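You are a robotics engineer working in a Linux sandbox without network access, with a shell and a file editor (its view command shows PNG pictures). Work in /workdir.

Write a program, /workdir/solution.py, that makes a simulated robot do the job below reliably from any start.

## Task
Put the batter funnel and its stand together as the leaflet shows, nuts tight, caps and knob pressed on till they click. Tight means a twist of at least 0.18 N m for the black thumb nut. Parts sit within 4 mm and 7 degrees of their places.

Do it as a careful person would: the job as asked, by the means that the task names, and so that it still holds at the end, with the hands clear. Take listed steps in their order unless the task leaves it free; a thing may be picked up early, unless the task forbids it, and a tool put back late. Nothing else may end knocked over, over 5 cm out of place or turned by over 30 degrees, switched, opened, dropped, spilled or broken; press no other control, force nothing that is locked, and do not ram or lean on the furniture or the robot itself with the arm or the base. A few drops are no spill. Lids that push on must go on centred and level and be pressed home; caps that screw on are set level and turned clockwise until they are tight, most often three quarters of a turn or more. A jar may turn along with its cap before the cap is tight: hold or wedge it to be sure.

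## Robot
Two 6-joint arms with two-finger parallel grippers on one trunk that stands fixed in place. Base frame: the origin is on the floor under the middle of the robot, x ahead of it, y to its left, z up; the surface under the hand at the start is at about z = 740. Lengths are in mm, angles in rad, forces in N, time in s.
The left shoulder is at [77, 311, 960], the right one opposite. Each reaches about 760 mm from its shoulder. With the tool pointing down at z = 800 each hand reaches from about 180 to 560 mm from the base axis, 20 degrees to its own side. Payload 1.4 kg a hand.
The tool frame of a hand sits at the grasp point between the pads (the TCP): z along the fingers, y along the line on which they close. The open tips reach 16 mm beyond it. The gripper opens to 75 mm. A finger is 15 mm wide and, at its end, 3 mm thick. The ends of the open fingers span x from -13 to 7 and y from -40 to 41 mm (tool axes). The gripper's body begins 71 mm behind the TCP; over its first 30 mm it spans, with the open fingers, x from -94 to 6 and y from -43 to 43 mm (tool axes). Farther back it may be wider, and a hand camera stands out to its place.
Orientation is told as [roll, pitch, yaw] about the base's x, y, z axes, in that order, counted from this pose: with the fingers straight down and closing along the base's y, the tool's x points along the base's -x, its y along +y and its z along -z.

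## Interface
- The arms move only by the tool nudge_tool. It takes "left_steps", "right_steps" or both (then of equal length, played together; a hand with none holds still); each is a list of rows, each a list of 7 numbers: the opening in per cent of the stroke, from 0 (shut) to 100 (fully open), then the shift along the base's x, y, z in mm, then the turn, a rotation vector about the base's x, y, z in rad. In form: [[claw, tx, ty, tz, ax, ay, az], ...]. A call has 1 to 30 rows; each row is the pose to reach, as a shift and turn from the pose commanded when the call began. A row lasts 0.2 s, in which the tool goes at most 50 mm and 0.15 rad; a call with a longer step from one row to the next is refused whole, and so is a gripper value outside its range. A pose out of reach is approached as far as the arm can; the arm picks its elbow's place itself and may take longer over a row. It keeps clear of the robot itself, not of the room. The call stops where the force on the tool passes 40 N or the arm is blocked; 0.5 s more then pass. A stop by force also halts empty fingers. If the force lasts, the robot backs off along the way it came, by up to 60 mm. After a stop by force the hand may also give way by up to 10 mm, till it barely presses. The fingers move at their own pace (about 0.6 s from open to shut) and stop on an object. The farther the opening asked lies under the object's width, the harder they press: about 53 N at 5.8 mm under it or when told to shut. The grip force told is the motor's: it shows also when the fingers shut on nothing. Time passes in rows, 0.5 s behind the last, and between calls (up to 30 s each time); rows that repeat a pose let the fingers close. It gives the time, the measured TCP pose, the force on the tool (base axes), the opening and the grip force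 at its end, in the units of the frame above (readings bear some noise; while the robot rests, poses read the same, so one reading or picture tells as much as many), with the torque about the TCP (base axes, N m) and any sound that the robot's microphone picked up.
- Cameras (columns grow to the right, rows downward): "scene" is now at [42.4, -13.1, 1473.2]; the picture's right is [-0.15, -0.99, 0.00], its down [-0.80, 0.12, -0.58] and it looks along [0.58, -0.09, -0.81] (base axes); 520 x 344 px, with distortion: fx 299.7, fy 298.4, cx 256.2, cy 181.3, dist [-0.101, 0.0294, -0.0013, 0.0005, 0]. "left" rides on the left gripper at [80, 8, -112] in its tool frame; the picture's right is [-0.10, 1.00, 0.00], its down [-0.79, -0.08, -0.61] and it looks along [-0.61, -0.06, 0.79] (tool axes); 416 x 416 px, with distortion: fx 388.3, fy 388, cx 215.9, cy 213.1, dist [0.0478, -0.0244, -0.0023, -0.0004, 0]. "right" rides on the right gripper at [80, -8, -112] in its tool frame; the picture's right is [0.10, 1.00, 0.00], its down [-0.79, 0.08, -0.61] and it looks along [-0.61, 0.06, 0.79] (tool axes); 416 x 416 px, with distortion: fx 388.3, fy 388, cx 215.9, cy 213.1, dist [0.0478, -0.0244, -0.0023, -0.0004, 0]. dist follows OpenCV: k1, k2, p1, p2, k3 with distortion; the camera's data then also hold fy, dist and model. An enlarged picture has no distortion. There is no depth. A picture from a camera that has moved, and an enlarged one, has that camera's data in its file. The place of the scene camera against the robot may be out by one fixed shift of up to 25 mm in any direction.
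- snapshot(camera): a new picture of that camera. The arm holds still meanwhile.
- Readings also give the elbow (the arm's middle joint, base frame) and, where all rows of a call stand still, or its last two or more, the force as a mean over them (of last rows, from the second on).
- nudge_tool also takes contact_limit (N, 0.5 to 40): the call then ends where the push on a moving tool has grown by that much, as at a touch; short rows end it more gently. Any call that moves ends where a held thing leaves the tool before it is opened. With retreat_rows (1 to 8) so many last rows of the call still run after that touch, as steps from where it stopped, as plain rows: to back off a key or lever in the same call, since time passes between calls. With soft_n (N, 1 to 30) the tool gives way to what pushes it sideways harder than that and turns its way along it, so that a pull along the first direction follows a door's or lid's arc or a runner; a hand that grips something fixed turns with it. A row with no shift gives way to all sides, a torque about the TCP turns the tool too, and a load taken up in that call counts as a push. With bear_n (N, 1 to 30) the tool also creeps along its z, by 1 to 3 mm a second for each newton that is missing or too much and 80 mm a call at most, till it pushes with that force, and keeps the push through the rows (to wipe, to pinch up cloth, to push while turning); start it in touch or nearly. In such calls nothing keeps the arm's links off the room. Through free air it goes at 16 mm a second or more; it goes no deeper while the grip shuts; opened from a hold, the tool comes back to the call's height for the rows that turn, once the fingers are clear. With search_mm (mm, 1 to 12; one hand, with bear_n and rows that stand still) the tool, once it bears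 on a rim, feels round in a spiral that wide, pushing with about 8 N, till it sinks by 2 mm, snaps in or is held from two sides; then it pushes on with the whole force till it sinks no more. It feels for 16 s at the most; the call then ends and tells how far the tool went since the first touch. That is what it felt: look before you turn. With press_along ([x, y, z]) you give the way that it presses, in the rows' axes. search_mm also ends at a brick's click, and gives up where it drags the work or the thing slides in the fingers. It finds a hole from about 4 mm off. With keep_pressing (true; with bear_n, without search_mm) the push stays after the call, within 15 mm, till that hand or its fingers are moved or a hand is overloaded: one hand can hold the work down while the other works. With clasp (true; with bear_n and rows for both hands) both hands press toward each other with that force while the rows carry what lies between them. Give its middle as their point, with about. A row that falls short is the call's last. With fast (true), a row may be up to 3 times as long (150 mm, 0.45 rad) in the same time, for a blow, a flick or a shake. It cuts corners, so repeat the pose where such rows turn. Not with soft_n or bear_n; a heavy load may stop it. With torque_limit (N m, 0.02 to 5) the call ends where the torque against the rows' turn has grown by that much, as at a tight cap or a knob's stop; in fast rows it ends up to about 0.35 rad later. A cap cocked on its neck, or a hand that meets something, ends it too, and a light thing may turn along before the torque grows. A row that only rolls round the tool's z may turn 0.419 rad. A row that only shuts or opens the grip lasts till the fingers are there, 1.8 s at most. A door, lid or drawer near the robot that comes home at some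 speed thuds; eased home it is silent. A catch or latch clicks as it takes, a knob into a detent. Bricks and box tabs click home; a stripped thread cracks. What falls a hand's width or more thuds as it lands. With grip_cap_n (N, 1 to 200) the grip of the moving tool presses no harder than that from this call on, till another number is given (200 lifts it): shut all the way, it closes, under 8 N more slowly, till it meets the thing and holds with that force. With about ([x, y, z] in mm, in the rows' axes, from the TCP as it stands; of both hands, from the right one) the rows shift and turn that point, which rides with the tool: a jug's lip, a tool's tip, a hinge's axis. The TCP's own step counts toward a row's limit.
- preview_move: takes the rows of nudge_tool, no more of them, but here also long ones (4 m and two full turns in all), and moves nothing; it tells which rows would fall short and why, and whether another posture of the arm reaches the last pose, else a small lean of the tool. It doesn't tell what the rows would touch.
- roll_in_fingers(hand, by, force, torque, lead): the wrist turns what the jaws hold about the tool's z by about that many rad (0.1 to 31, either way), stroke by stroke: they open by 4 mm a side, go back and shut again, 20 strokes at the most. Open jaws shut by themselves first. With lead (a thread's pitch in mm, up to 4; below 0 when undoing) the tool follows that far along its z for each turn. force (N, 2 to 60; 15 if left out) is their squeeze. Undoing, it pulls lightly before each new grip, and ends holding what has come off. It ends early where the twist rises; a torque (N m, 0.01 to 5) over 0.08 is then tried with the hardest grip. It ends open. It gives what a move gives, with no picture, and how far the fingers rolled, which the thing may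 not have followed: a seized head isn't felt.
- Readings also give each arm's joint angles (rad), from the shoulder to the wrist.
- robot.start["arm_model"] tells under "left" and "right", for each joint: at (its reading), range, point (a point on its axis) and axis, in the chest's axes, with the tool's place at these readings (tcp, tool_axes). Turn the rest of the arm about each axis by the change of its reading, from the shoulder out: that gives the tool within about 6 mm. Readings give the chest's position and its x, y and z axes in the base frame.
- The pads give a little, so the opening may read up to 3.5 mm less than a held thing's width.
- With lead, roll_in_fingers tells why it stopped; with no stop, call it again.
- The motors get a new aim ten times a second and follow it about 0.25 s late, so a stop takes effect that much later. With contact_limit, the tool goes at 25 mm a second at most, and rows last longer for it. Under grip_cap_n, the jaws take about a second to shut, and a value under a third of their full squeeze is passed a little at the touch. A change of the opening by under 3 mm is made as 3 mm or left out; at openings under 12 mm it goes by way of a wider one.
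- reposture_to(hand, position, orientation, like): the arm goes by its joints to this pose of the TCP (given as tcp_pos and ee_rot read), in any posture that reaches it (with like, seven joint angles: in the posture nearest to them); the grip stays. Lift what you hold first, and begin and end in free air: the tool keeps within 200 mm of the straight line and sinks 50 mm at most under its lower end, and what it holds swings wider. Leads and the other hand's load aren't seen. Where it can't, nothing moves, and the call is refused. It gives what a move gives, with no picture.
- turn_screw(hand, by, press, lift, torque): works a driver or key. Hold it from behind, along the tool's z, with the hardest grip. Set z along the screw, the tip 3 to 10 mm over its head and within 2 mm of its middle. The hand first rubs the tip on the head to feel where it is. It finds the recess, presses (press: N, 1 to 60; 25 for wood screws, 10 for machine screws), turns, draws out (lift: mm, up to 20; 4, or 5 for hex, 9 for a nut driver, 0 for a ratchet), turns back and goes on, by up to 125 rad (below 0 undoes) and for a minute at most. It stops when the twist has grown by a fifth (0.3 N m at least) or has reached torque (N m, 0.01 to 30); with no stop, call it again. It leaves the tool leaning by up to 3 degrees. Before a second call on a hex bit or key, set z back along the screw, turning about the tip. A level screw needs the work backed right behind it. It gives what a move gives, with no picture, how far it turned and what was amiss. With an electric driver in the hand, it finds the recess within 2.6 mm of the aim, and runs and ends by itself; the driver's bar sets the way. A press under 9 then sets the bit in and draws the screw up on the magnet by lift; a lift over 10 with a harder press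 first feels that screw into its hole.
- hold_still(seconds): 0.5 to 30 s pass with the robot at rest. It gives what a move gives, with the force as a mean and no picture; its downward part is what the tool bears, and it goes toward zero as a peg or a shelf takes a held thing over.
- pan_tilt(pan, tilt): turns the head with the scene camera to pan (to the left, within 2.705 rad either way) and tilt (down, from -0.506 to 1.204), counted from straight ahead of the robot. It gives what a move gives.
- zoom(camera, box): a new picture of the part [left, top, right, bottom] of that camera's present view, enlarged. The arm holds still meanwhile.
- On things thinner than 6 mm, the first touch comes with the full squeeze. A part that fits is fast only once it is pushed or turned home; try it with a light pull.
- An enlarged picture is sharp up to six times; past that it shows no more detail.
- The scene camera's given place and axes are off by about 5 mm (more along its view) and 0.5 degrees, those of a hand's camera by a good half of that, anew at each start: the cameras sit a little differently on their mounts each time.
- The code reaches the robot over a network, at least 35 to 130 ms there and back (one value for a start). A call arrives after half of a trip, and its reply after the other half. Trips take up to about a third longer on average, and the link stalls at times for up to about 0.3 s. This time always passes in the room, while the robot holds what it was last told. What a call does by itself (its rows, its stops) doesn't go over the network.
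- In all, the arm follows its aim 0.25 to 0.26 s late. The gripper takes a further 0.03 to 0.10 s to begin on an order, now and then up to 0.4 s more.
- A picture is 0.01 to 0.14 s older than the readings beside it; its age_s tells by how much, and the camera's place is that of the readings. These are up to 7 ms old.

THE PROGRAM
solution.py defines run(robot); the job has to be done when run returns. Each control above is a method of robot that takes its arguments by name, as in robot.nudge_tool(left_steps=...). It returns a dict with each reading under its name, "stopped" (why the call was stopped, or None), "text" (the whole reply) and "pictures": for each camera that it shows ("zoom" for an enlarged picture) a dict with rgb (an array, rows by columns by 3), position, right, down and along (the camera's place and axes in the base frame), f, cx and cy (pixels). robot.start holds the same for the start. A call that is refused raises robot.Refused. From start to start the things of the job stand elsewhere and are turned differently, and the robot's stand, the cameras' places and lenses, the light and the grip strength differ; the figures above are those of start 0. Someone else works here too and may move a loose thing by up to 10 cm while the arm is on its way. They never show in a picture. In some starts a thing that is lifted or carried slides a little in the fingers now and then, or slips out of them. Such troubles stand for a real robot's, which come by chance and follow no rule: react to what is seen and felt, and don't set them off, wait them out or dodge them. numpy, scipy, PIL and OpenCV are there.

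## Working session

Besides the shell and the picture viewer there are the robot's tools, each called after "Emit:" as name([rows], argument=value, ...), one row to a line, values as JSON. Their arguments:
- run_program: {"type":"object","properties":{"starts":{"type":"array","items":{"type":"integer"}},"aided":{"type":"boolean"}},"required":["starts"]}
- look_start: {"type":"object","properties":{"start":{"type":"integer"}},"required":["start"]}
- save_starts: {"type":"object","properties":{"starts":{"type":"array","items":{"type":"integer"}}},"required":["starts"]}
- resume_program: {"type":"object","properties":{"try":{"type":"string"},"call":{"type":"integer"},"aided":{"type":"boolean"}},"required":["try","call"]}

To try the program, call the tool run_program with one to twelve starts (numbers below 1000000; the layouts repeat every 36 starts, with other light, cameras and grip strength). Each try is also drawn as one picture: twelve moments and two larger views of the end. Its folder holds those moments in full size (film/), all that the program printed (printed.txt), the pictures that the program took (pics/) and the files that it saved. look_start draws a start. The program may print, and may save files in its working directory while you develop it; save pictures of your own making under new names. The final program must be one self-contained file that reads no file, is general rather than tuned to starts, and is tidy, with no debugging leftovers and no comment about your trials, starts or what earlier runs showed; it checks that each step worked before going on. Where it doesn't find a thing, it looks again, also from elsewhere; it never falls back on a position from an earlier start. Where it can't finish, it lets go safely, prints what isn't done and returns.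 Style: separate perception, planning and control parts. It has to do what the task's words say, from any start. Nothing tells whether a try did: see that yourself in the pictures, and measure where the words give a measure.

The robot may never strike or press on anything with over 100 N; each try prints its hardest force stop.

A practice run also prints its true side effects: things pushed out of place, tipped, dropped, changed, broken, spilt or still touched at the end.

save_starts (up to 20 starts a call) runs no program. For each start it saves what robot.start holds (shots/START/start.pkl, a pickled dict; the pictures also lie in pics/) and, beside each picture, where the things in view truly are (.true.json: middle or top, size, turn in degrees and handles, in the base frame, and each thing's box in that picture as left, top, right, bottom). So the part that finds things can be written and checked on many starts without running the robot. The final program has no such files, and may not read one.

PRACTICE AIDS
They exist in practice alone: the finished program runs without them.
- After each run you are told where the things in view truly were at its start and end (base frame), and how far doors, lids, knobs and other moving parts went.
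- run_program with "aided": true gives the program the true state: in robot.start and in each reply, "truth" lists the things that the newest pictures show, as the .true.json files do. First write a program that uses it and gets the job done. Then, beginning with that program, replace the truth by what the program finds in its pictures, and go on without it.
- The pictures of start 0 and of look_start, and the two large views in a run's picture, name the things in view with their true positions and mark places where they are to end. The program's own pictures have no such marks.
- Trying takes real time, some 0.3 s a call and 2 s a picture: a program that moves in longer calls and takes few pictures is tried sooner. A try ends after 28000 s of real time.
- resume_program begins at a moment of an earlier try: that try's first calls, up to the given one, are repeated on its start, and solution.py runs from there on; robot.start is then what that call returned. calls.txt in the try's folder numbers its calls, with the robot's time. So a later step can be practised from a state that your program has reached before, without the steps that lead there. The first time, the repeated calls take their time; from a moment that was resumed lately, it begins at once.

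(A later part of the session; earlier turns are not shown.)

```bash
cd /workdir; cat src/h_planning.py
```

```text
# ======================================================================================
# Planning: free room, routes, grips and regrips
# ======================================================================================

SPARE_OPENING = 14.0
# Each level tells whether stopovers are allowed, how much wider than the part the fingers open, and the caution.
LEVELS_OF_CARE = ((False, 14.0, 1.0), (False, 7.0, 1.0), (True, 14.0, 1.0), (True, 7.0, 1.0), (True, 6.0, 0.6))
PAD_POINTS = np.array([(1, 0, 3), (1, 0, 6), (1, 0, 9), (1, 0, 12), (4, 0, 12.7), (-2, 0, 12.7)])
PITCH_STEP = np.radians(10)


def clearance(centres, radii, bodies, far=30.0):
    """For each set of balls in a stack, the smallest gap to any of the bodies (at most far)."""
    flat, radii = centres.reshape(-1, 3), np.tile(radii, len(centres))
    gaps = np.full(len(flat), far)
    low, high = flat.min(0) - radii.max() - far, flat.max(0) + radii.max() + far
    for body in bodies:
        T, shape = body.T, body.shape
        corners = apply(T, shape.corners)
        if (corners.max(0) > low).all() and (corners.min(0) < high).all():
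            local = apply(inverse(T), flat)
            outside = np.maximum(np.abs(local - shape.middle) - (shape.high - shape.middle), 0)
            near = np.flatnonzero(np.sqrt((outside * outside).sum(1)) - radii < gaps)
            if len(near):
                gaps[near] = np.minimum(gaps[near], shape.distance(local[near]) - radii[near])
    return gaps.reshape(len(centres), -1).min(1)


def arm_balls(arm, q, balls):
    """Centres and radii of the balls that ride with the tool and of those round the links, for a stack of angles."""
    T, points, axes = arm.rough_chain(q)
    shoulder, elbow, wrist, knuckle = np.moveaxis(points[:, 1:5], 1, 0)
    links = [knuckle + 62 * axes[:, 4], (knuckle + wrist) / 2, *np.linspace(wrist, elbow, 6), (shoulder + elbow) / 2]
    return (np.concatenate([apply(T, balls[:, :3]), np.stack(links, 1)], 1),
            np.r_[balls[:, 3], np.full(len(links), 44.0)])


def gaps_between(centres, radii, other_centres, other_radii):
    """For each set of balls in a stack, the smallest gap to one other set of balls."""
    gaps = cdist(centres.reshape(-1, 3), other_centres) - other_radii
    return (gaps.min(1).reshape(len(centres), -1) - radii).min(1)


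class Room:
    """What one arm, with these balls riding on its tool, has to keep clear of."""

    def __init__(self, arm, balls, bodies, other=None):
        self.arm, self.balls, self.bodies, self.other = arm, balls, bodies, other

    def gaps(self, q):
        centres, radii = arm_balls(self.arm, np.asarray(q), self.balls)
        gaps = clearance(centres, radii, self.bodies)
        return gaps if self.other is None else np.minimum(gaps, gaps_between(centres, radii, *self.other) - 10)

    def route(self, goal, margin=20.0):
        """The corners of a free way in joint space from where the arm is to the goal, or None."""
        ends = np.array([self.arm.q, goal])
        end_gaps, end_tools = self.gaps(ends), self.arm.rough_chain(ends)[0]

        def free(q):
            away = cdist(self.arm.rough_chain(q)[0][:, :3, 3], end_tools[:, :3, 3])
            return self.gaps(q) > np.minimum((end_gaps - 1.5 + 0.2 * away).min(1), margin)

        def passable(a, b):
            q = np.linspace(a, b, int(travel(a, b) / 12) + 2)
            return free(q[2::5] if len(q) > 10 else q).all() and free(q).all()

        if passable(*ends):
            return [goal]
        rng = np.random.default_rng(0)
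        inward = unit((self.arm.root()[:3, 3] - end_tools[:, :3, 3]) * [1, 1, 0])
        raised = [self.arm.rough_joints_for(moved(end_tools, up * EZ + back * inward))
                  for up in (0, 35, 80, 140, 200) for back in (0, 60, 140) if up or back]
        mixed = ends[0] + rng.uniform(-0.1, 1.1, (160, 1)) * (ends[1] - ends[0])
        nodes = np.vstack(raised + [mixed + rng.normal([0, -0.3, 0, 0, 0, 0], 0.3, mixed.shape)])
        nodes = nodes[joint_room(nodes) > 0.05]
        nodes = np.vstack([ends, nodes[free(nodes)]])
        scaled = nodes * [450, 450, 350, 335, 335, 250]
        lengths = cdist(scaled, scaled) + 80
        lengths[0, 1] = lengths[1, 0] = np.inf
        known = set()
        for _ in range(250):
            before = dijkstra(lengths, indices=0, return_predecessors=True)[1]
            path = [1]
            while path[-1] > 0:
                path.append(before[path[-1]])
            if path[-1] < 0:
                break
            for a, b in zip(path, path[1:]):
                if (a, b) not in known and not passable(nodes[a], nodes[b]):
                    lengths[a, b] = lengths[b, a] = np.inf
                    break
                known.add((a, b))
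            else:
                return list(nodes[path[-2::-1]])
        return None


def strain(q, least_room):
    """A cost for postures near the joints' limits and with a stretched elbow."""
    room = joint_room(q)
    cost = 2 * np.maximum(0.9 - q[..., 2], 0) + 3 * np.maximum(0.3 - room, 0) + 0.15 * (q[..., 4:] ** 2).sum(-1)
    return np.where(room > least_room, cost, np.inf)


def way_out(T):
    """The tool's poses on leaving a part that it held at T: up first, then back to where the camera sees it."""
    back = -T[..., :3, 2]
    return np.array([moved(T, up * EZ + away * back) for up, away in ((0, 0), (10, 0), (20, 0), (20, 20), (20, 42))])


@dataclass
class Grips:
    """Poses of the tool in a part's frame. Those that differ in pitch alone follow each other in rows."""

    T: np.ndarray
    pitch: np.ndarray
    cost: np.ndarray
    opening: float
    row: int


@lru_cache(None)
def grips_for(kind, spare):
    """The grips on a kind of part for fingers that open by so much more than its width. Deep ones cost least."""
    pitches = np.arange(-17, 19) * PITCH_STEP if kind.turns == 0 else np.arange(-3, 10) * PITCH_STEP
    poses, cost = [], []
    for (point, heading, _), pad in itertools.product(kind.holds, PAD_POINTS[:4] if kind.large else PAD_POINTS):
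        R = tool_axes(heading, pitches)
        poses.append(pose(R, point - R @ pad))
        cost += [0.012 * (pad[2] - 3) ** 2 + 0.1 * abs(pad[0] - 1)] * len(pitches)
    poses, opening = np.concatenate(poses), min(kind.width + spare, FULL_OPENING)
    balls = hand_balls(round(opening))
    fits = clearance(apply(poses, balls[:, :3]), balls[:, 3], [Solid(kind.shape)]) > 1.5
    return Grips(poses, np.resize(pitches, len(poses)), np.where(fits, cost, np.inf), opening, len(pitches))


def turning_grips(kind):
    """Grips on a nut that is home, so high that the fingertips stay clear of what is under it."""
    pitches = np.arange(2, 7) * PITCH_STEP
    R = tool_axes(0.0, pitches)
    return Grips(pose(R, 10.5 * EZ - R @ [3.5, 0, 12.2]), pitches, 0 * pitches, kind.width + SPARE_OPENING, len(pitches))


def grips_like(T, opening, leeway=0.0):
    """The grip T, and what it would be if the part were turned between the pads by up to the leeway."""
    turns = np.linspace(-leeway, leeway, 7) if leeway > 0.05 else np.zeros(1)
    poses = T @ pose(p=PAD) @ pose(turning(EY, turns)) @ pose(p=-PAD)
    return Grips(poses, 0 * turns, 5 * np.abs(turns), opening, len(turns))


class Reach:
    """What each grip costs one arm on a part in a given pose. Collisions are checked in full only on demand.

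    Plans are made with full caution, so that the moves, checked with less, still find room.
    """

    def __init__(self, arm, kind, grips, T, lift, floors, bodies, extra, caution):
        self.arm, self.part_pose = arm, T
        self.least_room, self.least_gap = 0.1 * caution, 2.6 * caution - 1.6
        self.room = Room(arm, hand_balls(round(grips.opening)), bodies)
        self.tools = (T @ kind.symmetries) @ grips.T[:, None]
        self.cost = np.full(self.tools.shape[:2], np.inf)
        self.cost[:] = (grips.cost + extra)[:, None]
        self.cost[self.tools[..., 2, 2] > 0.3] = np.inf
        for rise in (0, lift):
            left = np.isfinite(self.cost)
            self.cost[left] += strain(arm.rough_joints_for(moved(self.tools[left], rise * EZ)), self.least_room) / 2
        left = np.isfinite(self.cost)
        if left.any():
            balls = self.room.balls[ConvexHull(self.room.balls[:, :3]).vertices]
            low = clearance(apply(self.tools[left], balls[:, :3]), balls[:, 3], floors, far=2.0) < self.least_gap
            self.cost[left] += np.where(low, np.inf, 0)
        self.checked = np.zeros(len(self.cost), bool)

    @property
    def least(self):
        return self.cost.min(1)

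    def check(self, grip):
        self.checked[grip] = True
        turns = np.flatnonzero(np.isfinite(self.cost[grip]))
        if len(turns) == 0:
            return
        q = self.arm.rough_joints_for(way_out(self.tools[grip, turns]))
        gaps = np.where(joint_room(q) > self.least_room / 2, self.room.gaps(np.nan_to_num(q).reshape(-1, 6)).reshape(len(q), -1), -9)
        tight = 0.25 * np.maximum(4 - gaps[0], 0) + 0.15 * np.maximum(10 - gaps[2:].min(0), 0)
        self.cost[grip, turns] += np.where(gaps.min(0) > self.least_gap, tight, np.inf)

    def is_free(self, grip, turn):
        self.check(grip)
        return np.isfinite(self.cost[grip, turn])

    def tool(self, grip):
        return self.tools[grip, self.cost[grip].argmin()]

    def arc(self, grip):
        """The longest run of the grip's free tool poses round the part, clockwise, that the joints can follow."""
        self.check(grip)
        free = np.isfinite(self.cost[grip])
        q = self.arm.rough_joints_for(self.tools[grip])
        joined = free & np.roll(free, 1) & (np.abs(q - np.roll(q, 1, 0)).max(1) < 0.6)
        runs = [[k, *(j - 1 for j in itertools.takewhile(joined.__getitem__, range(k, k - 16, -1)))]
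                for k in np.flatnonzero(free)]
        return self.tools[grip, max(runs, key=len, default=[])]

    def best(self):
        """The tool's pose for the cheapest grip that is free, or None."""
        while np.isfinite(self.least.min()):
            grip = self.least.argmin()
            if self.checked[grip]:
                return self.tool(grip)
            self.check(grip)
        return None


@dataclass
class Stop:
    """A pose on a part's way to its place, with each hand's reach there."""

    reaches: list
    T: np.ndarray
    leeway: float = 0.0

    def taking(self):
        return np.concatenate([reach.least for reach in self.reaches])

    def leaving(self, row):
        """For each grip: the cost of letting the part go here, and the grip whose tool pose serves for it."""
        costs, steps = self.taking(), int(self.leeway / PITCH_STEP)
        index, shifts = np.arange(len(costs)), np.arange(-steps, steps + 1)[:, None]
        near = index - index % row + (index + shifts) % row
        options = costs[near] + 5 * PITCH_STEP * np.abs(shifts)
        return options.min(0), near[options.argmin(0), index]


def cheapest_way(start, stopovers, goal, row):
    """The cost and the first move (hand's number, tool's pose, next stop) of the best way through up to two stopovers."""
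    stops = [start, *stopovers, goal]
    takes, leaves = [s.taking() for s in stops], [s.leaving(row) for s in stops]
    count = len(takes[0]) // len(start.reaches)
    moves = np.array([(take + [cost for cost, _ in leaves]).min(1) for take in takes]) + 6.0
    for _ in range(400):
        total = moves[0, :, None] + moves + moves[:, -1]
        np.fill_diagonal(total, moves[0] + moves[:, -1])
        total[[0, -1]] = total[:, [0, -1]] = np.inf
        total[-1, -1] = moves[0, -1]
        if not np.isfinite(total.min()):
            break
        path = list(dict.fromkeys([0, *np.unravel_index(total.argmin(), total.shape), len(stops) - 1]))
        grips = [(takes[a] + leaves[b][0]).argmin() for a, b in zip(path, path[1:])]
        used = [use for a, b, g in zip(path, path[1:], grips) for use in ((a, g), (b, leaves[b][1][g]))]
        unchecked = [(i, g) for i, g in dict.fromkeys(used) if not stops[i].reaches[g // count].checked[g % count]]
        if not unchecked:
            hand = grips[0] // count
            return total.min(), hand, start.reaches[hand].tool(grips[0] % count), stops[path[1]]
        for i, g in unchecked:
            stops[i].reaches[g // count].check(g % count)
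            takes[i], leaves[i] = stops[i].taking(), stops[i].leaving(row)
            moves[i] = (takes[i] + [cost for cost, _ in leaves]).min(1) + 6.0
            moves[:, i] = (takes + leaves[i][0]).min(1) + 6.0
    return np.inf, None, None, None


def resting_places(scene, part):
    """Poses, each with its leeway, in which a part may be set down on the board: two roomy spots on either side."""
    kind = part.kind
    spots = np.array([(x, y, BOARD_Z + 30) for x in (-100, -50, 0, 50, 100) for y in np.arange(-380, 381, 40.0)])
    things = [body for body in scene.obstacles(part) if body not in scene.floors]
    room = clearance(spots[:, None] - [0, 0, 22], np.zeros(1), things, far=150.0) - kind.size / 2
    room = np.minimum(room, (BOARD_HALF - np.abs(spots[:, :2])).min(1) - kind.size / 2 + 15)
    worth = np.minimum(room, 50) - 0.06 * np.linalg.norm(apply(inverse(scene.rig.base.T), spots)[:, :2] - [400, 0], axis=1)
    rests = []
    for side in (1, -1):
        left = (spots[:, 1] * side > 0) & (room > 8)
        for _ in range(2):
            if left.any():
                spot = spots[np.where(left, worth, -np.inf).argmax()]
                left &= np.linalg.norm(spots - spot, axis=1) > 110
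                rests += [(kind.centred(R, [*spot[:2], BOARD_Z + kind.half_height(R)]), rest.leeway)
                          for rest in kind.rests if rest.leeway for R in kind.orientations(rest.tilt, 0.8)]
    return rests


def camera_poses(arm, mount, focus, distances, pitches):
    """Tool poses that aim the hand's camera at a point, a little beyond the fingertips, and their joint angles."""
    heading, pitch, distance = (a.ravel() for a in np.meshgrid(np.arange(20) * np.pi / 10, pitches, distances))
    R = tool_axes(heading, pitch)
    tools = pose(R, focus - R @ unit([-0.48, 0, 0.88]) * distance[:, None] - R @ mount[:3, 3])
    q = arm.rough_joints_for(tools)
    return tools[joint_room(q) > 0.12], q[joint_room(q) > 0.12]


def steep_views(hand, room, focus, bodies):
    """Joint angles, each with its worth, at which a hand's camera looks down on the floor round a point."""
    tools, q = camera_poses(hand.tool, hand.camera.value, focus, (280, 350, 430), (-0.6, -0.3, 0.0, 0.3))
    eyes = apply(tools, hand.camera.value[:3, 3])
    floor = focus + [(x, y, 3) for x in (-15, 15) for y in (-70, 0, 70)]
    return [(unit(eye - focus)[2] * unhidden(floor, eye, bodies).mean() - np.linalg.norm(eye - focus) / 2000, angles)
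            for eye, angles, gap in zip(eyes, q, room.gaps(q) if len(q) else []) if gap > 22]


def side_views(hand, room, first_eye, focus, bodies, blockers):
    """Joint angles, the best first, at which a hand's camera adds most to another eye's view of bodies at a point."""
    tools, q = camera_poses(hand.tool, hand.camera.value, focus, (235, 290, 360, 450), (-0.1, 0.2, 0.5, 0.8))
    if len(q) == 0:
        return []
    eyes = apply(tools, hand.camera.value[:3, 3])
    rays, distance = unit(focus - eyes), np.linalg.norm(focus - eyes, axis=1)
    worth = (1 - (rays @ unit(focus - first_eye)) ** 2) / np.sqrt(distance) * np.exp(-0.1 * np.abs(q - hand.tool.q).max(1))
    worth *= room.gaps(q) > 22
    blockers, ranked = [b for b in blockers if b is not hand and b not in hand.limbs], []
    for k in [k for k in np.argsort(-worth)[:45] if worth[k] > 0]:
        shares = []
        for body in bodies:
            rows = body.shape.edges(apply(inverse(body.T), eyes[k]), 3.0)
            X = apply(body.T, rows[:, :3] + 0.25 * rows[:, 6:9])
            X = X[np.linalg.norm(X - focus, axis=1) < 22 + bodies[0].shape.high[1]]
            shares.append(unhidden(X[::len(X) // 150 + 1], eyes[k], blockers).mean() if len(X) else 1)
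        ranked.append((worth[k] * min(shares), k))
    return [q[k] for value, k in sorted(ranked, reverse=True) if value > 0]
```

```bash
cd /workdir; sed -n 1,300p src/j_job.py
```

```text
# ======================================================================================
# Control: getting the bearings and finding the parts
# ======================================================================================

PARKED = {"left": np.array([0.75, 0.0, 1.62, 1.23, 0, 0]), "right": np.array([-0.75, 0.0, 1.62, 1.23, 0, 0])}


class Scout:
    """Moves the arms about by free ways, and takes the cameras to where there is something to learn."""

    def __init__(self, robot):
        self.rig = Rig(robot)
        self.scene = Scene(self.rig)

    def room(self, hand, wider=0.0, others_way=()):
        """What the hand has to keep clear of, the other arm among it, now and at the poses of its way."""
        other = self.rig.other(hand)
        q = np.array([other.tool.q, *(other.tool.joints_for(T) for T in others_way)])
        centres, radii = arm_balls(other.tool, q[joint_room(q) > -0.5], other.balls())
        return Room(hand.tool, hand.balls() + [0, 0, 0, wider], [*self.scene.obstacles(), self.scene.clutter()],
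                    (np.vstack(centres), np.tile(radii, len(centres))))

    def try_to_go(self, hand, q, wider=0.0):
        corners = self.room(hand, wider).route(q)
        if corners is not None:
            hand.travel_through(corners)
        return corners is not None

    def park(self, *hands):
        for hand in (*hands, *hands):
            if np.abs(hand.tool.q - PARKED[hand.side]).max() > 0.1:
                self.try_to_go(hand, PARKED[hand.side])

    def go(self, hand, q, then=(), wider=0.0):
        """Take a free way to these joint angles; the other arm makes room for them and for the poses that follow."""
        if not joint_room(q) > 0:
            raise Trouble(f"the {hand.side} arm doesn't reach there")
        room, ahead = self.room(hand, wider), np.nan_to_num([q, *(hand.tool.joints_for(T) for T in then)])
        if gaps_between(*arm_balls(hand.tool, ahead, room.balls), *room.other).min() < 35 or not self.try_to_go(hand, q, wider):
            self.park(self.rig.other(hand))
            if not self.try_to_go(hand, q, wider):
                raise Trouble(f"the {hand.side} arm has no free way")

    def prepare(self):
        """Find the board, the parts and the errors of cameras and arms."""
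        rig, scene = self.rig, self.scene
        for hand in rig.hands:
            tips = Body(rig.belief, OPEN_FINGERTIPS, np.eye(4), FIXED, hand.tool)
            hand.travel_through([PARKED[hand.side]])
            scene.look(hand, [tips]).accept(0.35)
        if not any(self.find_plate(pan, tilt) for pan, tilt in ((0.0, 1.1), (0.2, 1.0), (-0.2, 1.0), (0.0, 1.2))):
            raise Trouble("the board with the foot plate isn't in sight")
        scene.survey()
        for hand in rig.hands:
            self.calibrate(hand)
        self.explore(KINDS.values())

    def find_plate(self, pan, tilt):
        rig, scene = self.rig, self.scene
        board = find_board(rig.turn_head(pan, tilt))
        if board is None:
            return False
        rig.base.reset(inverse(board), spread([15, 15, 3], [0.002, 0.002, 0.03]))
        return all(scene.look(rig, [scene.plate, scene.board], points).accept()
                   for points in (None, apply(scene.plate.T, PLATE.corners)))

    def calibrate(self, hand):
        """Learn the arm's errors from views of the plate in varied postures."""
        tools, q = camera_poses(hand.tool, hand.camera.value, self.scene.plate.T[:3, 3], (300, 380, 460), (-0.2, 0.2, 0.6))
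        self.park(self.rig.other(hand))
        q = q[(self.room(hand, 25).gaps(q) > 20) & (np.abs(q[:, 5]) < 1.6) & (tools[:, 2, 3] > 880)]
        seen = []
        for _ in range(9):
            if len(q) and len(seen) < 5:
                goal = q[cdist(q, seen).min(1).argmax() if seen else np.abs(q[:, 4:]).sum(1).argmin()]
                if self.try_to_go(hand, goal, 25.0 if len(seen) < 2 else 5.0) and self.scene.look(hand, [self.scene.plate]).accept(0.5):
                    seen.append(goal)
                q = q[np.abs(q - goal).max(1) > 0.2]
        if len(seen) < 3:
            raise Trouble(f"the {hand.side} camera doesn't find the plate")

    def peer(self, focus):
        """Bring a hand's camera to where it sees the floor round a point. Returns that hand, or None."""
        views = [(worth, hand, q) for hand in self.rig.hands
                 for worth, q in steep_views(hand, self.room(hand), focus, self.scene.obstacles())]
        for _, hand, q in sorted(views, key=lambda view: -view[0])[:3]:
            self.park(self.rig.other(hand))
            hand.opening = FULL_OPENING
            if self.try_to_go(hand, q):
                return hand
        return None

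    def explore(self, kinds):
        """While parts of these kinds are missing, look for them with the hands' cameras."""
        scene = self.scene
        hints = [spot for _, kind, spot in sorted(scene.hints, key=lambda hint: -hint[0]) if kind in kinds and scene.missing(kind)]
        sweep = [np.array([x, y, BOARD_Z]) for x in (-190, 190, 0) for y in (-90, 90, 270, 450, -270, -450)]
        seen = []
        for focus in hints[:3] + sweep:
            if any(map(scene.missing, kinds)) and all(np.linalg.norm(focus - other) > 50 for other in seen):
                seen.append(focus)
                hand = self.peer(focus)
                if hand is not None:
                    scene.scan(hand, [zoom_box(hand.view(), focus, 120)])

    def study(self, part):
        """Check from close by how a loose part and its neighbours lie."""
        hand = self.peer(part.middle * [1, 1, 0] + BOARD_Z * EZ)
        for other in self.scene.known() if hand else []:
            if other.state == "loose" and np.linalg.norm(other.middle - part.middle) < 60:
                self.scene.inspect(hand, other)

    def find(self, kind):
        """The loose parts of a kind. The large parts have to be known too, as they stand in the way."""
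        scene = self.scene
        scene.recheck([part for part in scene.known() if part.state == "loose" and (part.kind is kind or part.kind.large)])
        wanted = [k for k in KINDS.values() if k.large or k is kind]
        if any(map(scene.missing, wanted)):
            self.park(*self.rig.hands)
            scene.survey()
            self.explore([k for k in wanted if k.large or not scene.loose(k)])
        if not scene.loose(kind):
            raise Trouble("it is nowhere to be seen")
        return scene.loose(kind)


# ======================================================================================
# Control: taking parts up and setting them down
# ======================================================================================


class Porter(Scout):
    """Takes parts up, if need be by way of stopovers on the board, till a hand holds them as their place needs."""

    def reach(self, hand, part, grips, T, lift=30.0, extra=0.0, caution=1.0):
        return Reach(hand.tool, part.kind, grips, T, lift, self.scene.floors, self.scene.obstacles(part), extra, caution)

    def ways(self, parts, place, grips, with_stopovers, caution):
        """For each part: the cost of the best way to the place, its first move and the stopover where that ends."""
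        awkward = np.where((grips.pitch > -0.4) & (grips.pitch < 1.7), 1.5 * np.abs(grips.pitch - place.pitch), np.inf)

        def stop(part, T, leeway=0.0, **options):
            reaches = [self.reach(hand, part, grips, T, caution=caution, **options) for hand in self.rig.hands]
            return Stop(reaches, T, leeway)

        goal = stop(parts[0], self.scene.target(place), lift=place.clear, extra=awkward)
        stopovers = [stop(parts[0], *rest) for rest in resting_places(self.scene, parts[0])] if with_stopovers else []
        for part in parts:
            start = stop(part, part.T, extra=2.0 * part.failed_grips(grips))
            cost, hand, tool, first = cheapest_way(start, stopovers, goal, grips.row)
            if hand is not None:
                yield cost, part, self.rig.hands[hand], tool, None if first is goal else first

    def plan(self, parts, place):
        """The part to take, the hand and the tool's pose for it, and the stopover if it can't go straight home."""
        for with_stopovers, spare, caution in LEVELS_OF_CARE:
            grips = grips_for(parts[0].kind, spare)
            ways = list(self.ways(parts, place, grips, with_stopovers, caution))
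            if ways:
                cost, part, hand, tool, stopover = min(ways, key=lambda way: way[0])
                trace('plan', part.kind.name, hand.side, cost, np.degrees(np.arccos(-tool[2, 2])).round(), spare, caution, stopover is None, part.middle, np.degrees(np.arccos(part.T[2, 2].clip(-1, 1))).round())  #DEV
                hand.span = grips.opening
                return part, hand, tool, stopover
        for part in parts:
            self.study(part)
        raise Trouble("no hand can bring it to its place")

    def fetch(self, place):
        """Get a part for this place into a hand; one that lies askew at the place comes first. Returns that hand."""
        for _ in range(8):
            parts = self.find(KINDS[place.kind])
            parts = [part for part in parts if np.linalg.norm(self.scene.error(part, place)[:3]) < 20] or parts
            part, hand, tool, stopover = self.plan(parts, place)
            if self.pick(hand, part, tool):
                if stopover is None:
                    return hand
                self.set_down(hand, [(stopover.T, stopover.leeway)])
        raise Trouble("it can't be taken as its place needs")

    def pick(self, hand, part, tool):
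        """Look at the part from close by and take it. Returns False if it lies otherwise than was planned for."""
        kind, planned, grip = part.kind, part.T, inverse(part.T) @ tool
        hand.opening = hand.span
        self.go(hand, hand.tool.joints_for(way_out(tool)[-1]), [tool])
        if not self.scene.inspect(hand, part):
            raise Trouble("it isn't where it was seen")
        T = kind.aligned(part.T, planned)
        check = self.reach(hand, part, grips_like(grip, hand.span), T, caution=0.3).is_free(0, 0)
        if not check or angle_between(T[:3, 2], planned[:3, 2]) > 0.25 or np.linalg.norm((T @ grip - tool)[:3, 3]) > 15:
            return False
        hand.slide(way_out(T @ grip)[3:0:-1])
        hand.steer(way_out(T @ grip)[1], PAD, 25, 1.2)
        if not self.scene.look(hand, [part], part.corners, 8, part.play([4, 4, 0.5], 0.02)).accept(0.3):
            self.back_off(hand)
            raise Trouble("it has gone from between the fingers")
        tool = kind.aligned(part.T, T) @ grip
        hand.steer(moved(tool, 10 * EZ), PAD, 25, 1.2)
        hand.slide([moved(tool, 2 * EZ)], 5, free=False)
        hand.steer(tool, PAD, 25, 1.0, 2)
        hand.shut(kind.squeeze)
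        trace('grip', hand.width, self.rig.reply[hand.side + '_gripper_force'])  #DEV
        hand.load, part.state = part, "held"
        part.hand_over(hand.tool, part.play(1.0, 0.03, about=apply(inverse(part.T) @ tool, PAD)))
        part.value = moved(part.value, -apply(inverse(hand.T) @ tool, PAD)[1] * EY)
        if not hand.grips(kind.width):
            part.tried.append(grip)
            self.let_go(hand)
            raise Trouble("the fingers missed it")
        hand.slide([moved(hand.T, 32 * EZ)])
        self.check_load(hand)
        return True

    def check_load(self, hand, slack=1.0):
        """Measure how the held part sits in the fingers; it may have slid or turned between the pads."""
        part = hand.load
        part.loosen(part.slip(hand, slack))
        if hand.grips(part.kind.width):
            return self.scene.look(hand, [part], part.corners, 12, part.slip(hand, 4.0)).accept(0.4)
        raise Trouble("it has slipped out of the fingers")

    def set_down(self, hand, rests):
        """Put the held part down in the handiest of these rests, given as (pose, leeway)."""
        part = hand.load
        reaches = [self.reach(hand, part, grips_like(inverse(part.value), hand.span, leeway), T, caution=0.3) for T, leeway in rests]
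        for reach in sorted(reaches, key=lambda reach: reach.least.min()):
            tool = reach.best()
            if tool is not None:
                self.go(hand, hand.tool.joints_for(moved(tool, 28 * EZ)), [tool])
                self.check_load(hand)
                self.lower_to_floor(hand, tool)
                self.let_go(hand)
                rest = part.kind.aligned(reach.part_pose, part.T)
                part.lay(part.kind.centred(rest[:3, :3], apply(reach.part_pose, part.shape.middle)), (3, 3, 1), 0.05)
                return
        raise Trouble("there is no room to set it down")

    def lower_to_floor(self, hand, tool):
        skin = apply(tool @ hand.load.value, hand.load.shape.skin)
        tool = moved(tool, (self.scene.floor_at(skin) - skin[:, 2]).max() * EZ)
        hand.slide([moved(tool, 7 * EZ)])
        hand.steer(moved(tool, 4 * EZ), PAD, 25, 1.2, 3)
        hand.slide([moved(tool, -1.5 * EZ)], 2.5, free=False)

    def let_go(self, hand, leave=True):
        part = hand.load
        hand.relax()
        part.hand_over(None, FIXED)
        hand.load, part.state = None, "loose"
        hand.open(hand.span + max(hand.width - part.kind.width, 0))
        if leave:
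            self.back_off(hand)

    def back_off(self, hand):
        hand.slide([T for T in way_out(hand.T)[2:] if joint_room(hand.tool.joints_for(T)) > 0])


# ======================================================================================
# Control: fitting the parts
# ======================================================================================

ASIDE = ((0, 0), (0, 0), (1.2, 0), (-0.6, 1), (-0.6, -1), (0, 0), (-1.8, 0), (0.9, 1.6), (0.9, -1.6))


class Fitter(Porter):
    """Brings a held part to its place, and presses or screws it home."""

    def watch(self, hand, part, place, way):
        """The cameras that are to watch: the hand's own, and the other hand's from the side or else the head's."""
        helper = self.rig.other(hand)
        helper.opening = FULL_OPENING
        room, bodies = self.room(helper, others_way=way), [part, self.scene.fitted[place.carrier]]
        for q in side_views(helper, room, hand.camera.T[:3, 3], apply(part.T, place.tip) - 6 * EZ, bodies, self.scene.blockers())[:3]:
            if self.try_to_go(helper, q):
                return [hand, helper]
        self.park(helper)
        return [hand, self.rig]

    def sight(self, eyes, part, place, jolt=None):
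        """Measure the part against what it is to meet. Returns whether it was seen."""
        scene, seen = self.scene, False
        mates = [scene.fitted[name] for name in (place.carrier, *place.guides)]
        for eye in eyes:
            points, margin = part.corners, 14
            if place.lever < 50:
                mouth = apply(scene.target(place), place.tip) + (place.entry - 12) * EZ
                points, margin = [part.T[:3, 3], part.T[:3, 3] + min(part.shape.high[2], 60) * EZ, mouth], part.shape.high[0] + 14
            fit = scene.look(eye, [part, *mates], points, margin, jolt)
            seen |= (fit.score_of(part) > 0.4 or len(fit.hits.get(part, ())) < 12) and fit.accept(0.4) and fit.score_of(part) > 0.4
        return seen

    def sight_load(self, hand, eyes, place, slack):
        part = hand.load
        if not hand.grips(part.kind.width):
            raise Trouble("it has slipped out of the fingers")
        part.loosen(part.slip(hand, slack))
        hand.tool.forget(0.8, 1.5)
        self.scene.sway(place, slack)
        return self.sight(eyes, part, place, part.slip(hand, 4.0))

    def bring(self, hand, place):
```

```bash
cd /workdir; sed -n 301,570p src/j_job.py
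```

```text
        """Hold the part over its place and measure it there. Returns the cameras that watch it."""
        part, scene = hand.load, self.scene
        if np.linalg.norm(scene.error(part, place)[:2]) < 12 and scene.error(part, place)[2] < place.clear:
            hand.slide([moved(hand.T, (place.clear - scene.error(part, place)[2]) * EZ)])
        grips = grips_like(inverse(part.value), hand.span)
        tool = self.reach(hand, part, grips, scene.target(place), place.clear, caution=0.3).best()
        if tool is None:
            raise Trouble("this grip doesn't reach its place")
        self.go(hand, hand.tool.joints_for(moved(tool, place.clear * EZ)), [tool])
        if part.T[2, 2] < 0:
            part.reset(part.T @ part.kind.symmetries[-1], FIXED, hand.tool)
        eyes = self.watch(hand, part, place, way_out(tool)[::2])
        if not self.sight_load(hand, eyes, place, 1.0):
            raise Trouble("it can't be made out in the fingers")
        return eyes

    def over(self, part, place, height, aside=(0, 0)):
        """The tool's pose that has the held part this high over its place."""
        return moved(self.scene.target(place, part), [*aside, height]) @ inverse(part.value)

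    def insert(self, hand, place, eyes):
        """Lower the held part until it is engaged and goes no further."""
        part, depth = hand.load, min(place.entry - place.stop, 6.0)
        for aside in ASIDE:
            hand.slide([self.over(part, place, place.entry + 8)], free=False)
            hand.steer(self.over(part, place, place.entry + 6), apply(part.value, place.tip), place.lever, 1.2, 3)
            self.sight_load(hand, eyes, place, 0.3)
            hand.steer(self.over(part, place, place.entry + 2.5, aside), apply(part.value, place.tip), place.lever, 0.6)
            hand.slide([self.over(part, place, place.entry - depth - 2, aside)], 2.5, free=False)
            trace('entered', self.scene.error(part, place))  #DEV
            if self.scene.error(part, place)[2] < place.entry - depth / 2:
                for push in (2, 5, 8):
                    hand.slide([self.over(part, place, place.stop - push)], 6, free=False)
                    self.sight_load(hand, eyes, place, 0.4)
                    trace('down', self.scene.error(part, place), self.rig.reply[hand.side + '_wrist_force'])  #DEV
                    if self.rig.clicked or self.scene.error(part, place)[2] < place.stop + 2:
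                        return
        hand.slide([self.over(part, place, place.clear)], free=False)
        raise Trouble("it doesn't go in")

    def pressing_pose(self, part):
        """The hand, its pose and its point for pressing with shut fingertips on a part's top."""
        top, options = apply(part.T, part.shape.high * EZ), []
        heading, pitch = (a.ravel() for a in np.meshgrid(np.arange(18) * np.pi / 9, np.arange(0.1, 1.1, 0.1)))
        R, tip = tool_axes(heading, pitch), np.array([FINGER_BACK - 1, 0, 16])
        tools = pose(R, top - R @ tip)
        for hand in self.rig.hands:
            q = hand.tool.rough_joints_for(way_out(tools)[[0, -1]])
            room = Room(hand.tool, hand_balls(0), self.scene.obstacles(part))
            options += [(strain(q[:, k], 0.1).mean() + 160 * np.abs(hand.give_for(EZ, tip, q[0, k])).max(), hand, tools[k])
                        for k in np.flatnonzero(joint_room(q).min(0) > 0.1) if room.gaps(q[:, k]).min() > 5]
        if not options:
            raise Trouble("no hand has room to press on it")
        return *min(options, key=lambda option: option[0])[1:], tip

    def click(self, place):
        """If the part hasn't clicked yet, press on its top with shut fingertips, a little against its lean."""
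        if self.rig.clicked:
            return
        part = self.scene.fitted[place.name]
        hand, tool, tip = self.pressing_pose(part)
        hand.opening = 30.0
        self.go(hand, hand.tool.joints_for(way_out(tool)[-1]), [tool])
        eyes = self.watch(hand, part, place, [tool])
        for force, rocking in ((28, 0), (33, 3), (36, 5)):
            self.verify(eyes, part, place, place.stop, 0.35)
            top = apply(part.T, part.shape.high * EZ) - 20 * part.T[:3, 2] * [1, 1, 0]
            hand.shut(50)
            if hand.land(moved(tool, top - apply(tool, tip)), tip):
                hand.press(force, tip, rocking)
                trace('press', force, self.rig.clicked, self.rig.reply[hand.side + '_wrist_force'])  #DEV
            hand.slide([moved(hand.T, 8 * EZ)])
            hand.opening = 30.0
            self.back_off(hand)
            if self.rig.clicked:
                return
        raise Trouble("it doesn't click")

    def turning_arc(self, part, place):
        """The hand that can turn a nut farthest in one stroke, and the tool's poses in it, told from the nut's place."""
        grips, home = turning_grips(part.kind), pose(p=self.scene.target(place)[:3, 3])
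        reaches = [(hand, self.reach(hand, part, grips, home, 10.0)) for hand in self.rig.hands]
        options = [(hand, reach.arc(grip), pitch) for hand, reach in reaches for grip, pitch in enumerate(grips.pitch)]
        hand, arc, _ = max(options, key=lambda option: len(option[1]) - abs(option[2] - 0.7))
        if len(arc) < 4:
            raise Trouble("no hand has room to turn it")
        trace('arc', hand.side, len(arc), _)  #DEV
        hand.opening = hand.span = grips.opening
        return hand, inverse(home) @ arc

    def stroke(self, hand, arc, firmly):
        """Grip the nut and turn it along the arc. Returns whether it resisted."""
        hand.steer(arc[0], PAD, 25, 1.2, 3, heights=0.7)
        hand.shut(50 if firmly else 18)
        if not hand.grips(25):
            raise Trouble("the fingers missed it")
        before, count = hand.torque[2], 10 if firmly else 2
        path = [hand.tool.joints_for(moved(between(a, b, k / count), -1 * EZ))
                for a, b in zip(arc, arc[1:]) for k in range(1, count + 1)]
        stopped = hand.follow(path, False, expected="torque", torque_limit=0.38 if firmly else 0.12)
        resisted = stopped or hand.torque[2] - before > 0.26
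        trace('stroke', firmly, len(arc), resisted, hand.torque[2] - before, hand.width, self.rig.reply[hand.side + '_wrist_force'])  #DEV
        hand.open(hand.span)
        return resisted

    def screw(self, place):
        """Turn a nut that sits on its stud, stroke by stroke, till it has twice withstood a firm twist."""
        part, scene = self.scene.fitted[place.name], self.scene
        hand, arc = self.turning_arc(part, place)

        def round_nut():
            return moved(arc, [*part.middle[:2], scene.target(place)[2, 3]])

        self.park(self.rig.other(hand))
        self.go(hand, hand.tool.joints_for(way_out(round_nut()[0])[2]), round_nut())
        resisted, tight = False, 0
        for count in range(60):
            firmly = resisted or count > 30 and count % 3 == 0
            first, steps = ((len(arc) - 4) // 2, 4) if firmly else (0, len(arc))
            here = (arc[:, :3, :3] * hand.T[:3, :3]).sum((1, 2)).argmax()
            hand.slide(round_nut()[np.linspace(here, first, abs(here - first) + 1, dtype=int)], 30)
            scene.sway(place, 0.5)
            part.loosen(part.play([0.2, 0.2, 0.5], 0.003))
            self.sight([hand], part, place)
            resisted = self.stroke(hand, round_nut()[first:first + steps], firmly)
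            tight = tight + 1 if resisted and firmly else 0
            part.value = moved(part.value, -np.clip(scene.error(part, place)[2], 0, steps / 24) * EZ)
            trace('nut', count, self.scene.error(part, place))  #DEV
            if tight == 2:
                self.back_off(hand)
                return self.verify([hand, self.rig], part, place, -1.5)
        raise Trouble("it doesn't get tight")

    def verify(self, eyes, part, place, height, lean=0.15):
        """Check that a part that has been let go sits at its place, at most so high. Returns its height there."""
        part.loosen(part.play(1.0, 0.02, about=place.tip))
        self.scene.sway(place, 0.5)
        if not self.sight(eyes, part, place, part.play(5.0, 0.15)):
            raise Gone("it isn't seen at its place")
        error = self.scene.error(part, place)
        trace('verify', place.name, error)  #DEV
        if np.hypot(*error[:2]) > 3.5 + 8 * error[3] or error[2] > height + 3 or error[3] > lean:
            raise Trouble("it doesn't sit right")
        return error[2]

    def reconsider(self, place):
        """Look from two new sides at a part that was left at its place, and return how high it sits.

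        If it lies askew or has gone, it no longer counts as fitted, and the height is infinite.
        """
        scene, part = self.scene, self.scene.fitted[place.name]
        self.park(*self.rig.hands)
        eyes = list(dict.fromkeys(self.watch(hand, part, place, [])[1] for hand in self.rig.hands))
        state = "missing"
        for start in (moved(scene.target(place, part), place.stop / 2 * EZ), part.T):
            if state == "missing":
                part.reset(start, part.play(1.5, 0.03, about=place.tip), scene.fitted[place.carrier])
                try:
                    return self.verify(eyes, part, place, place.stop + 1, 0.3 if place.finish == "click" else 0.15)
                except Trouble as trouble:
                    state = "missing" if isinstance(trouble, Gone) else "loose"
        scene.fitted.pop(place.name).state = state
        return np.inf

    def seat(self, place):
        """Bring a part to its place and let it go there. One that has clicked on is never lifted again."""
        hand = next((hand for hand in self.rig.hands if hand.load), None)
        if hand is None:
            hand, self.rig.clicked = self.fetch(place), False
        part, eyes = hand.load, []
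        if not self.rig.clicked:
            eyes = self.bring(hand, place)
            self.insert(hand, place, eyes)
        for force in (17, 26, 32):
            if place.finish == "click" and not self.rig.clicked:
                hand.press(force, apply(part.value, part.shape.middle))
                trace('press', force, self.rig.clicked, self.rig.reply[hand.side + '_wrist_force'])  #DEV
        self.let_go(hand, leave=False)
        self.scene.install(part, place)
        self.back_off(hand)
        if not self.rig.clicked:
            self.verify(eyes, part, place, place.stop)


# ======================================================================================
# The job
# ======================================================================================


ATTEMPTS = 8


class Job(Fitter):
    def __init__(self, robot):
        super().__init__(robot)
        self.done = []

    def recover(self, keep_load):
        """After a trouble: find out what the hands still hold, and get them clear."""
        for hand in self.rig.hands:
            hand.relax()
            if hand.load is not None and not hand.grips(hand.load.kind.width):
                part = hand.load
                self.let_go(hand)
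                part.state = "missing"
            elif hand.load is not None and not keep_load:
                self.set_down(hand, resting_places(self.scene, hand.load))

    def complete(self, place):
        """Fit a part, and try again after each trouble from where the work then stands."""
        self.rig.clicked = False
        for attempt in range(ATTEMPTS):
            try:
                if attempt:
                    self.recover(keep_load=attempt % 2 == 1 or self.rig.clicked)
                    if place.name in self.scene.fitted and not self.rig.clicked:
                        self.reconsider(place)
                if place.name not in self.scene.fitted:
                    self.seat(place)
                if place.finish != "rest":
                    (self.click if place.finish == "click" else self.screw)(place)
                self.done.append(place)
                return
            except Trouble as trouble:
                print(f"{place.name}: {trouble}")
                trace('TROUBLE', place.name, trouble)  #DEV
        raise Trouble(f"the {place.name} can't be fitted")

    def mend(self):
        """Put back the caps or the knob that were heard to pop off: those that are gone first, then the highest."""
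        heights = {place: self.reconsider(place) for place in self.done if place.finish == "click"}
        for place in sorted(heights, key=heights.get, reverse=True):
            self.rig.clicked = False
            if heights[place] == np.inf:
                self.done.remove(place)
                self.complete(place)
            elif self.rig.popped:
                with suppress(Trouble):
                    self.click(place)
        if self.rig.popped:
            raise Trouble("a cap has popped off and doesn't click on again")

    def finish(self):
        """Let go safely of what is still held, and take the hands away."""
        for hand in self.rig.hands:
            with suppress(Trouble):
                self.recover(keep_load=False)
            with suppress(Trouble):
                self.park(hand)


def run(robot):
    job = Job(robot)
    try:
        job.prepare()
        for place in PLACES:
            job.complete(place)
            if job.rig.popped:
                job.mend()
    except Trouble as trouble:
        print(f"Stopped: {trouble}. Not done: " + ", ".join(p.name for p in PLACES if p not in job.done))
    else:
        print("The funnel and its stand are put together.")
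    job.finish()
```

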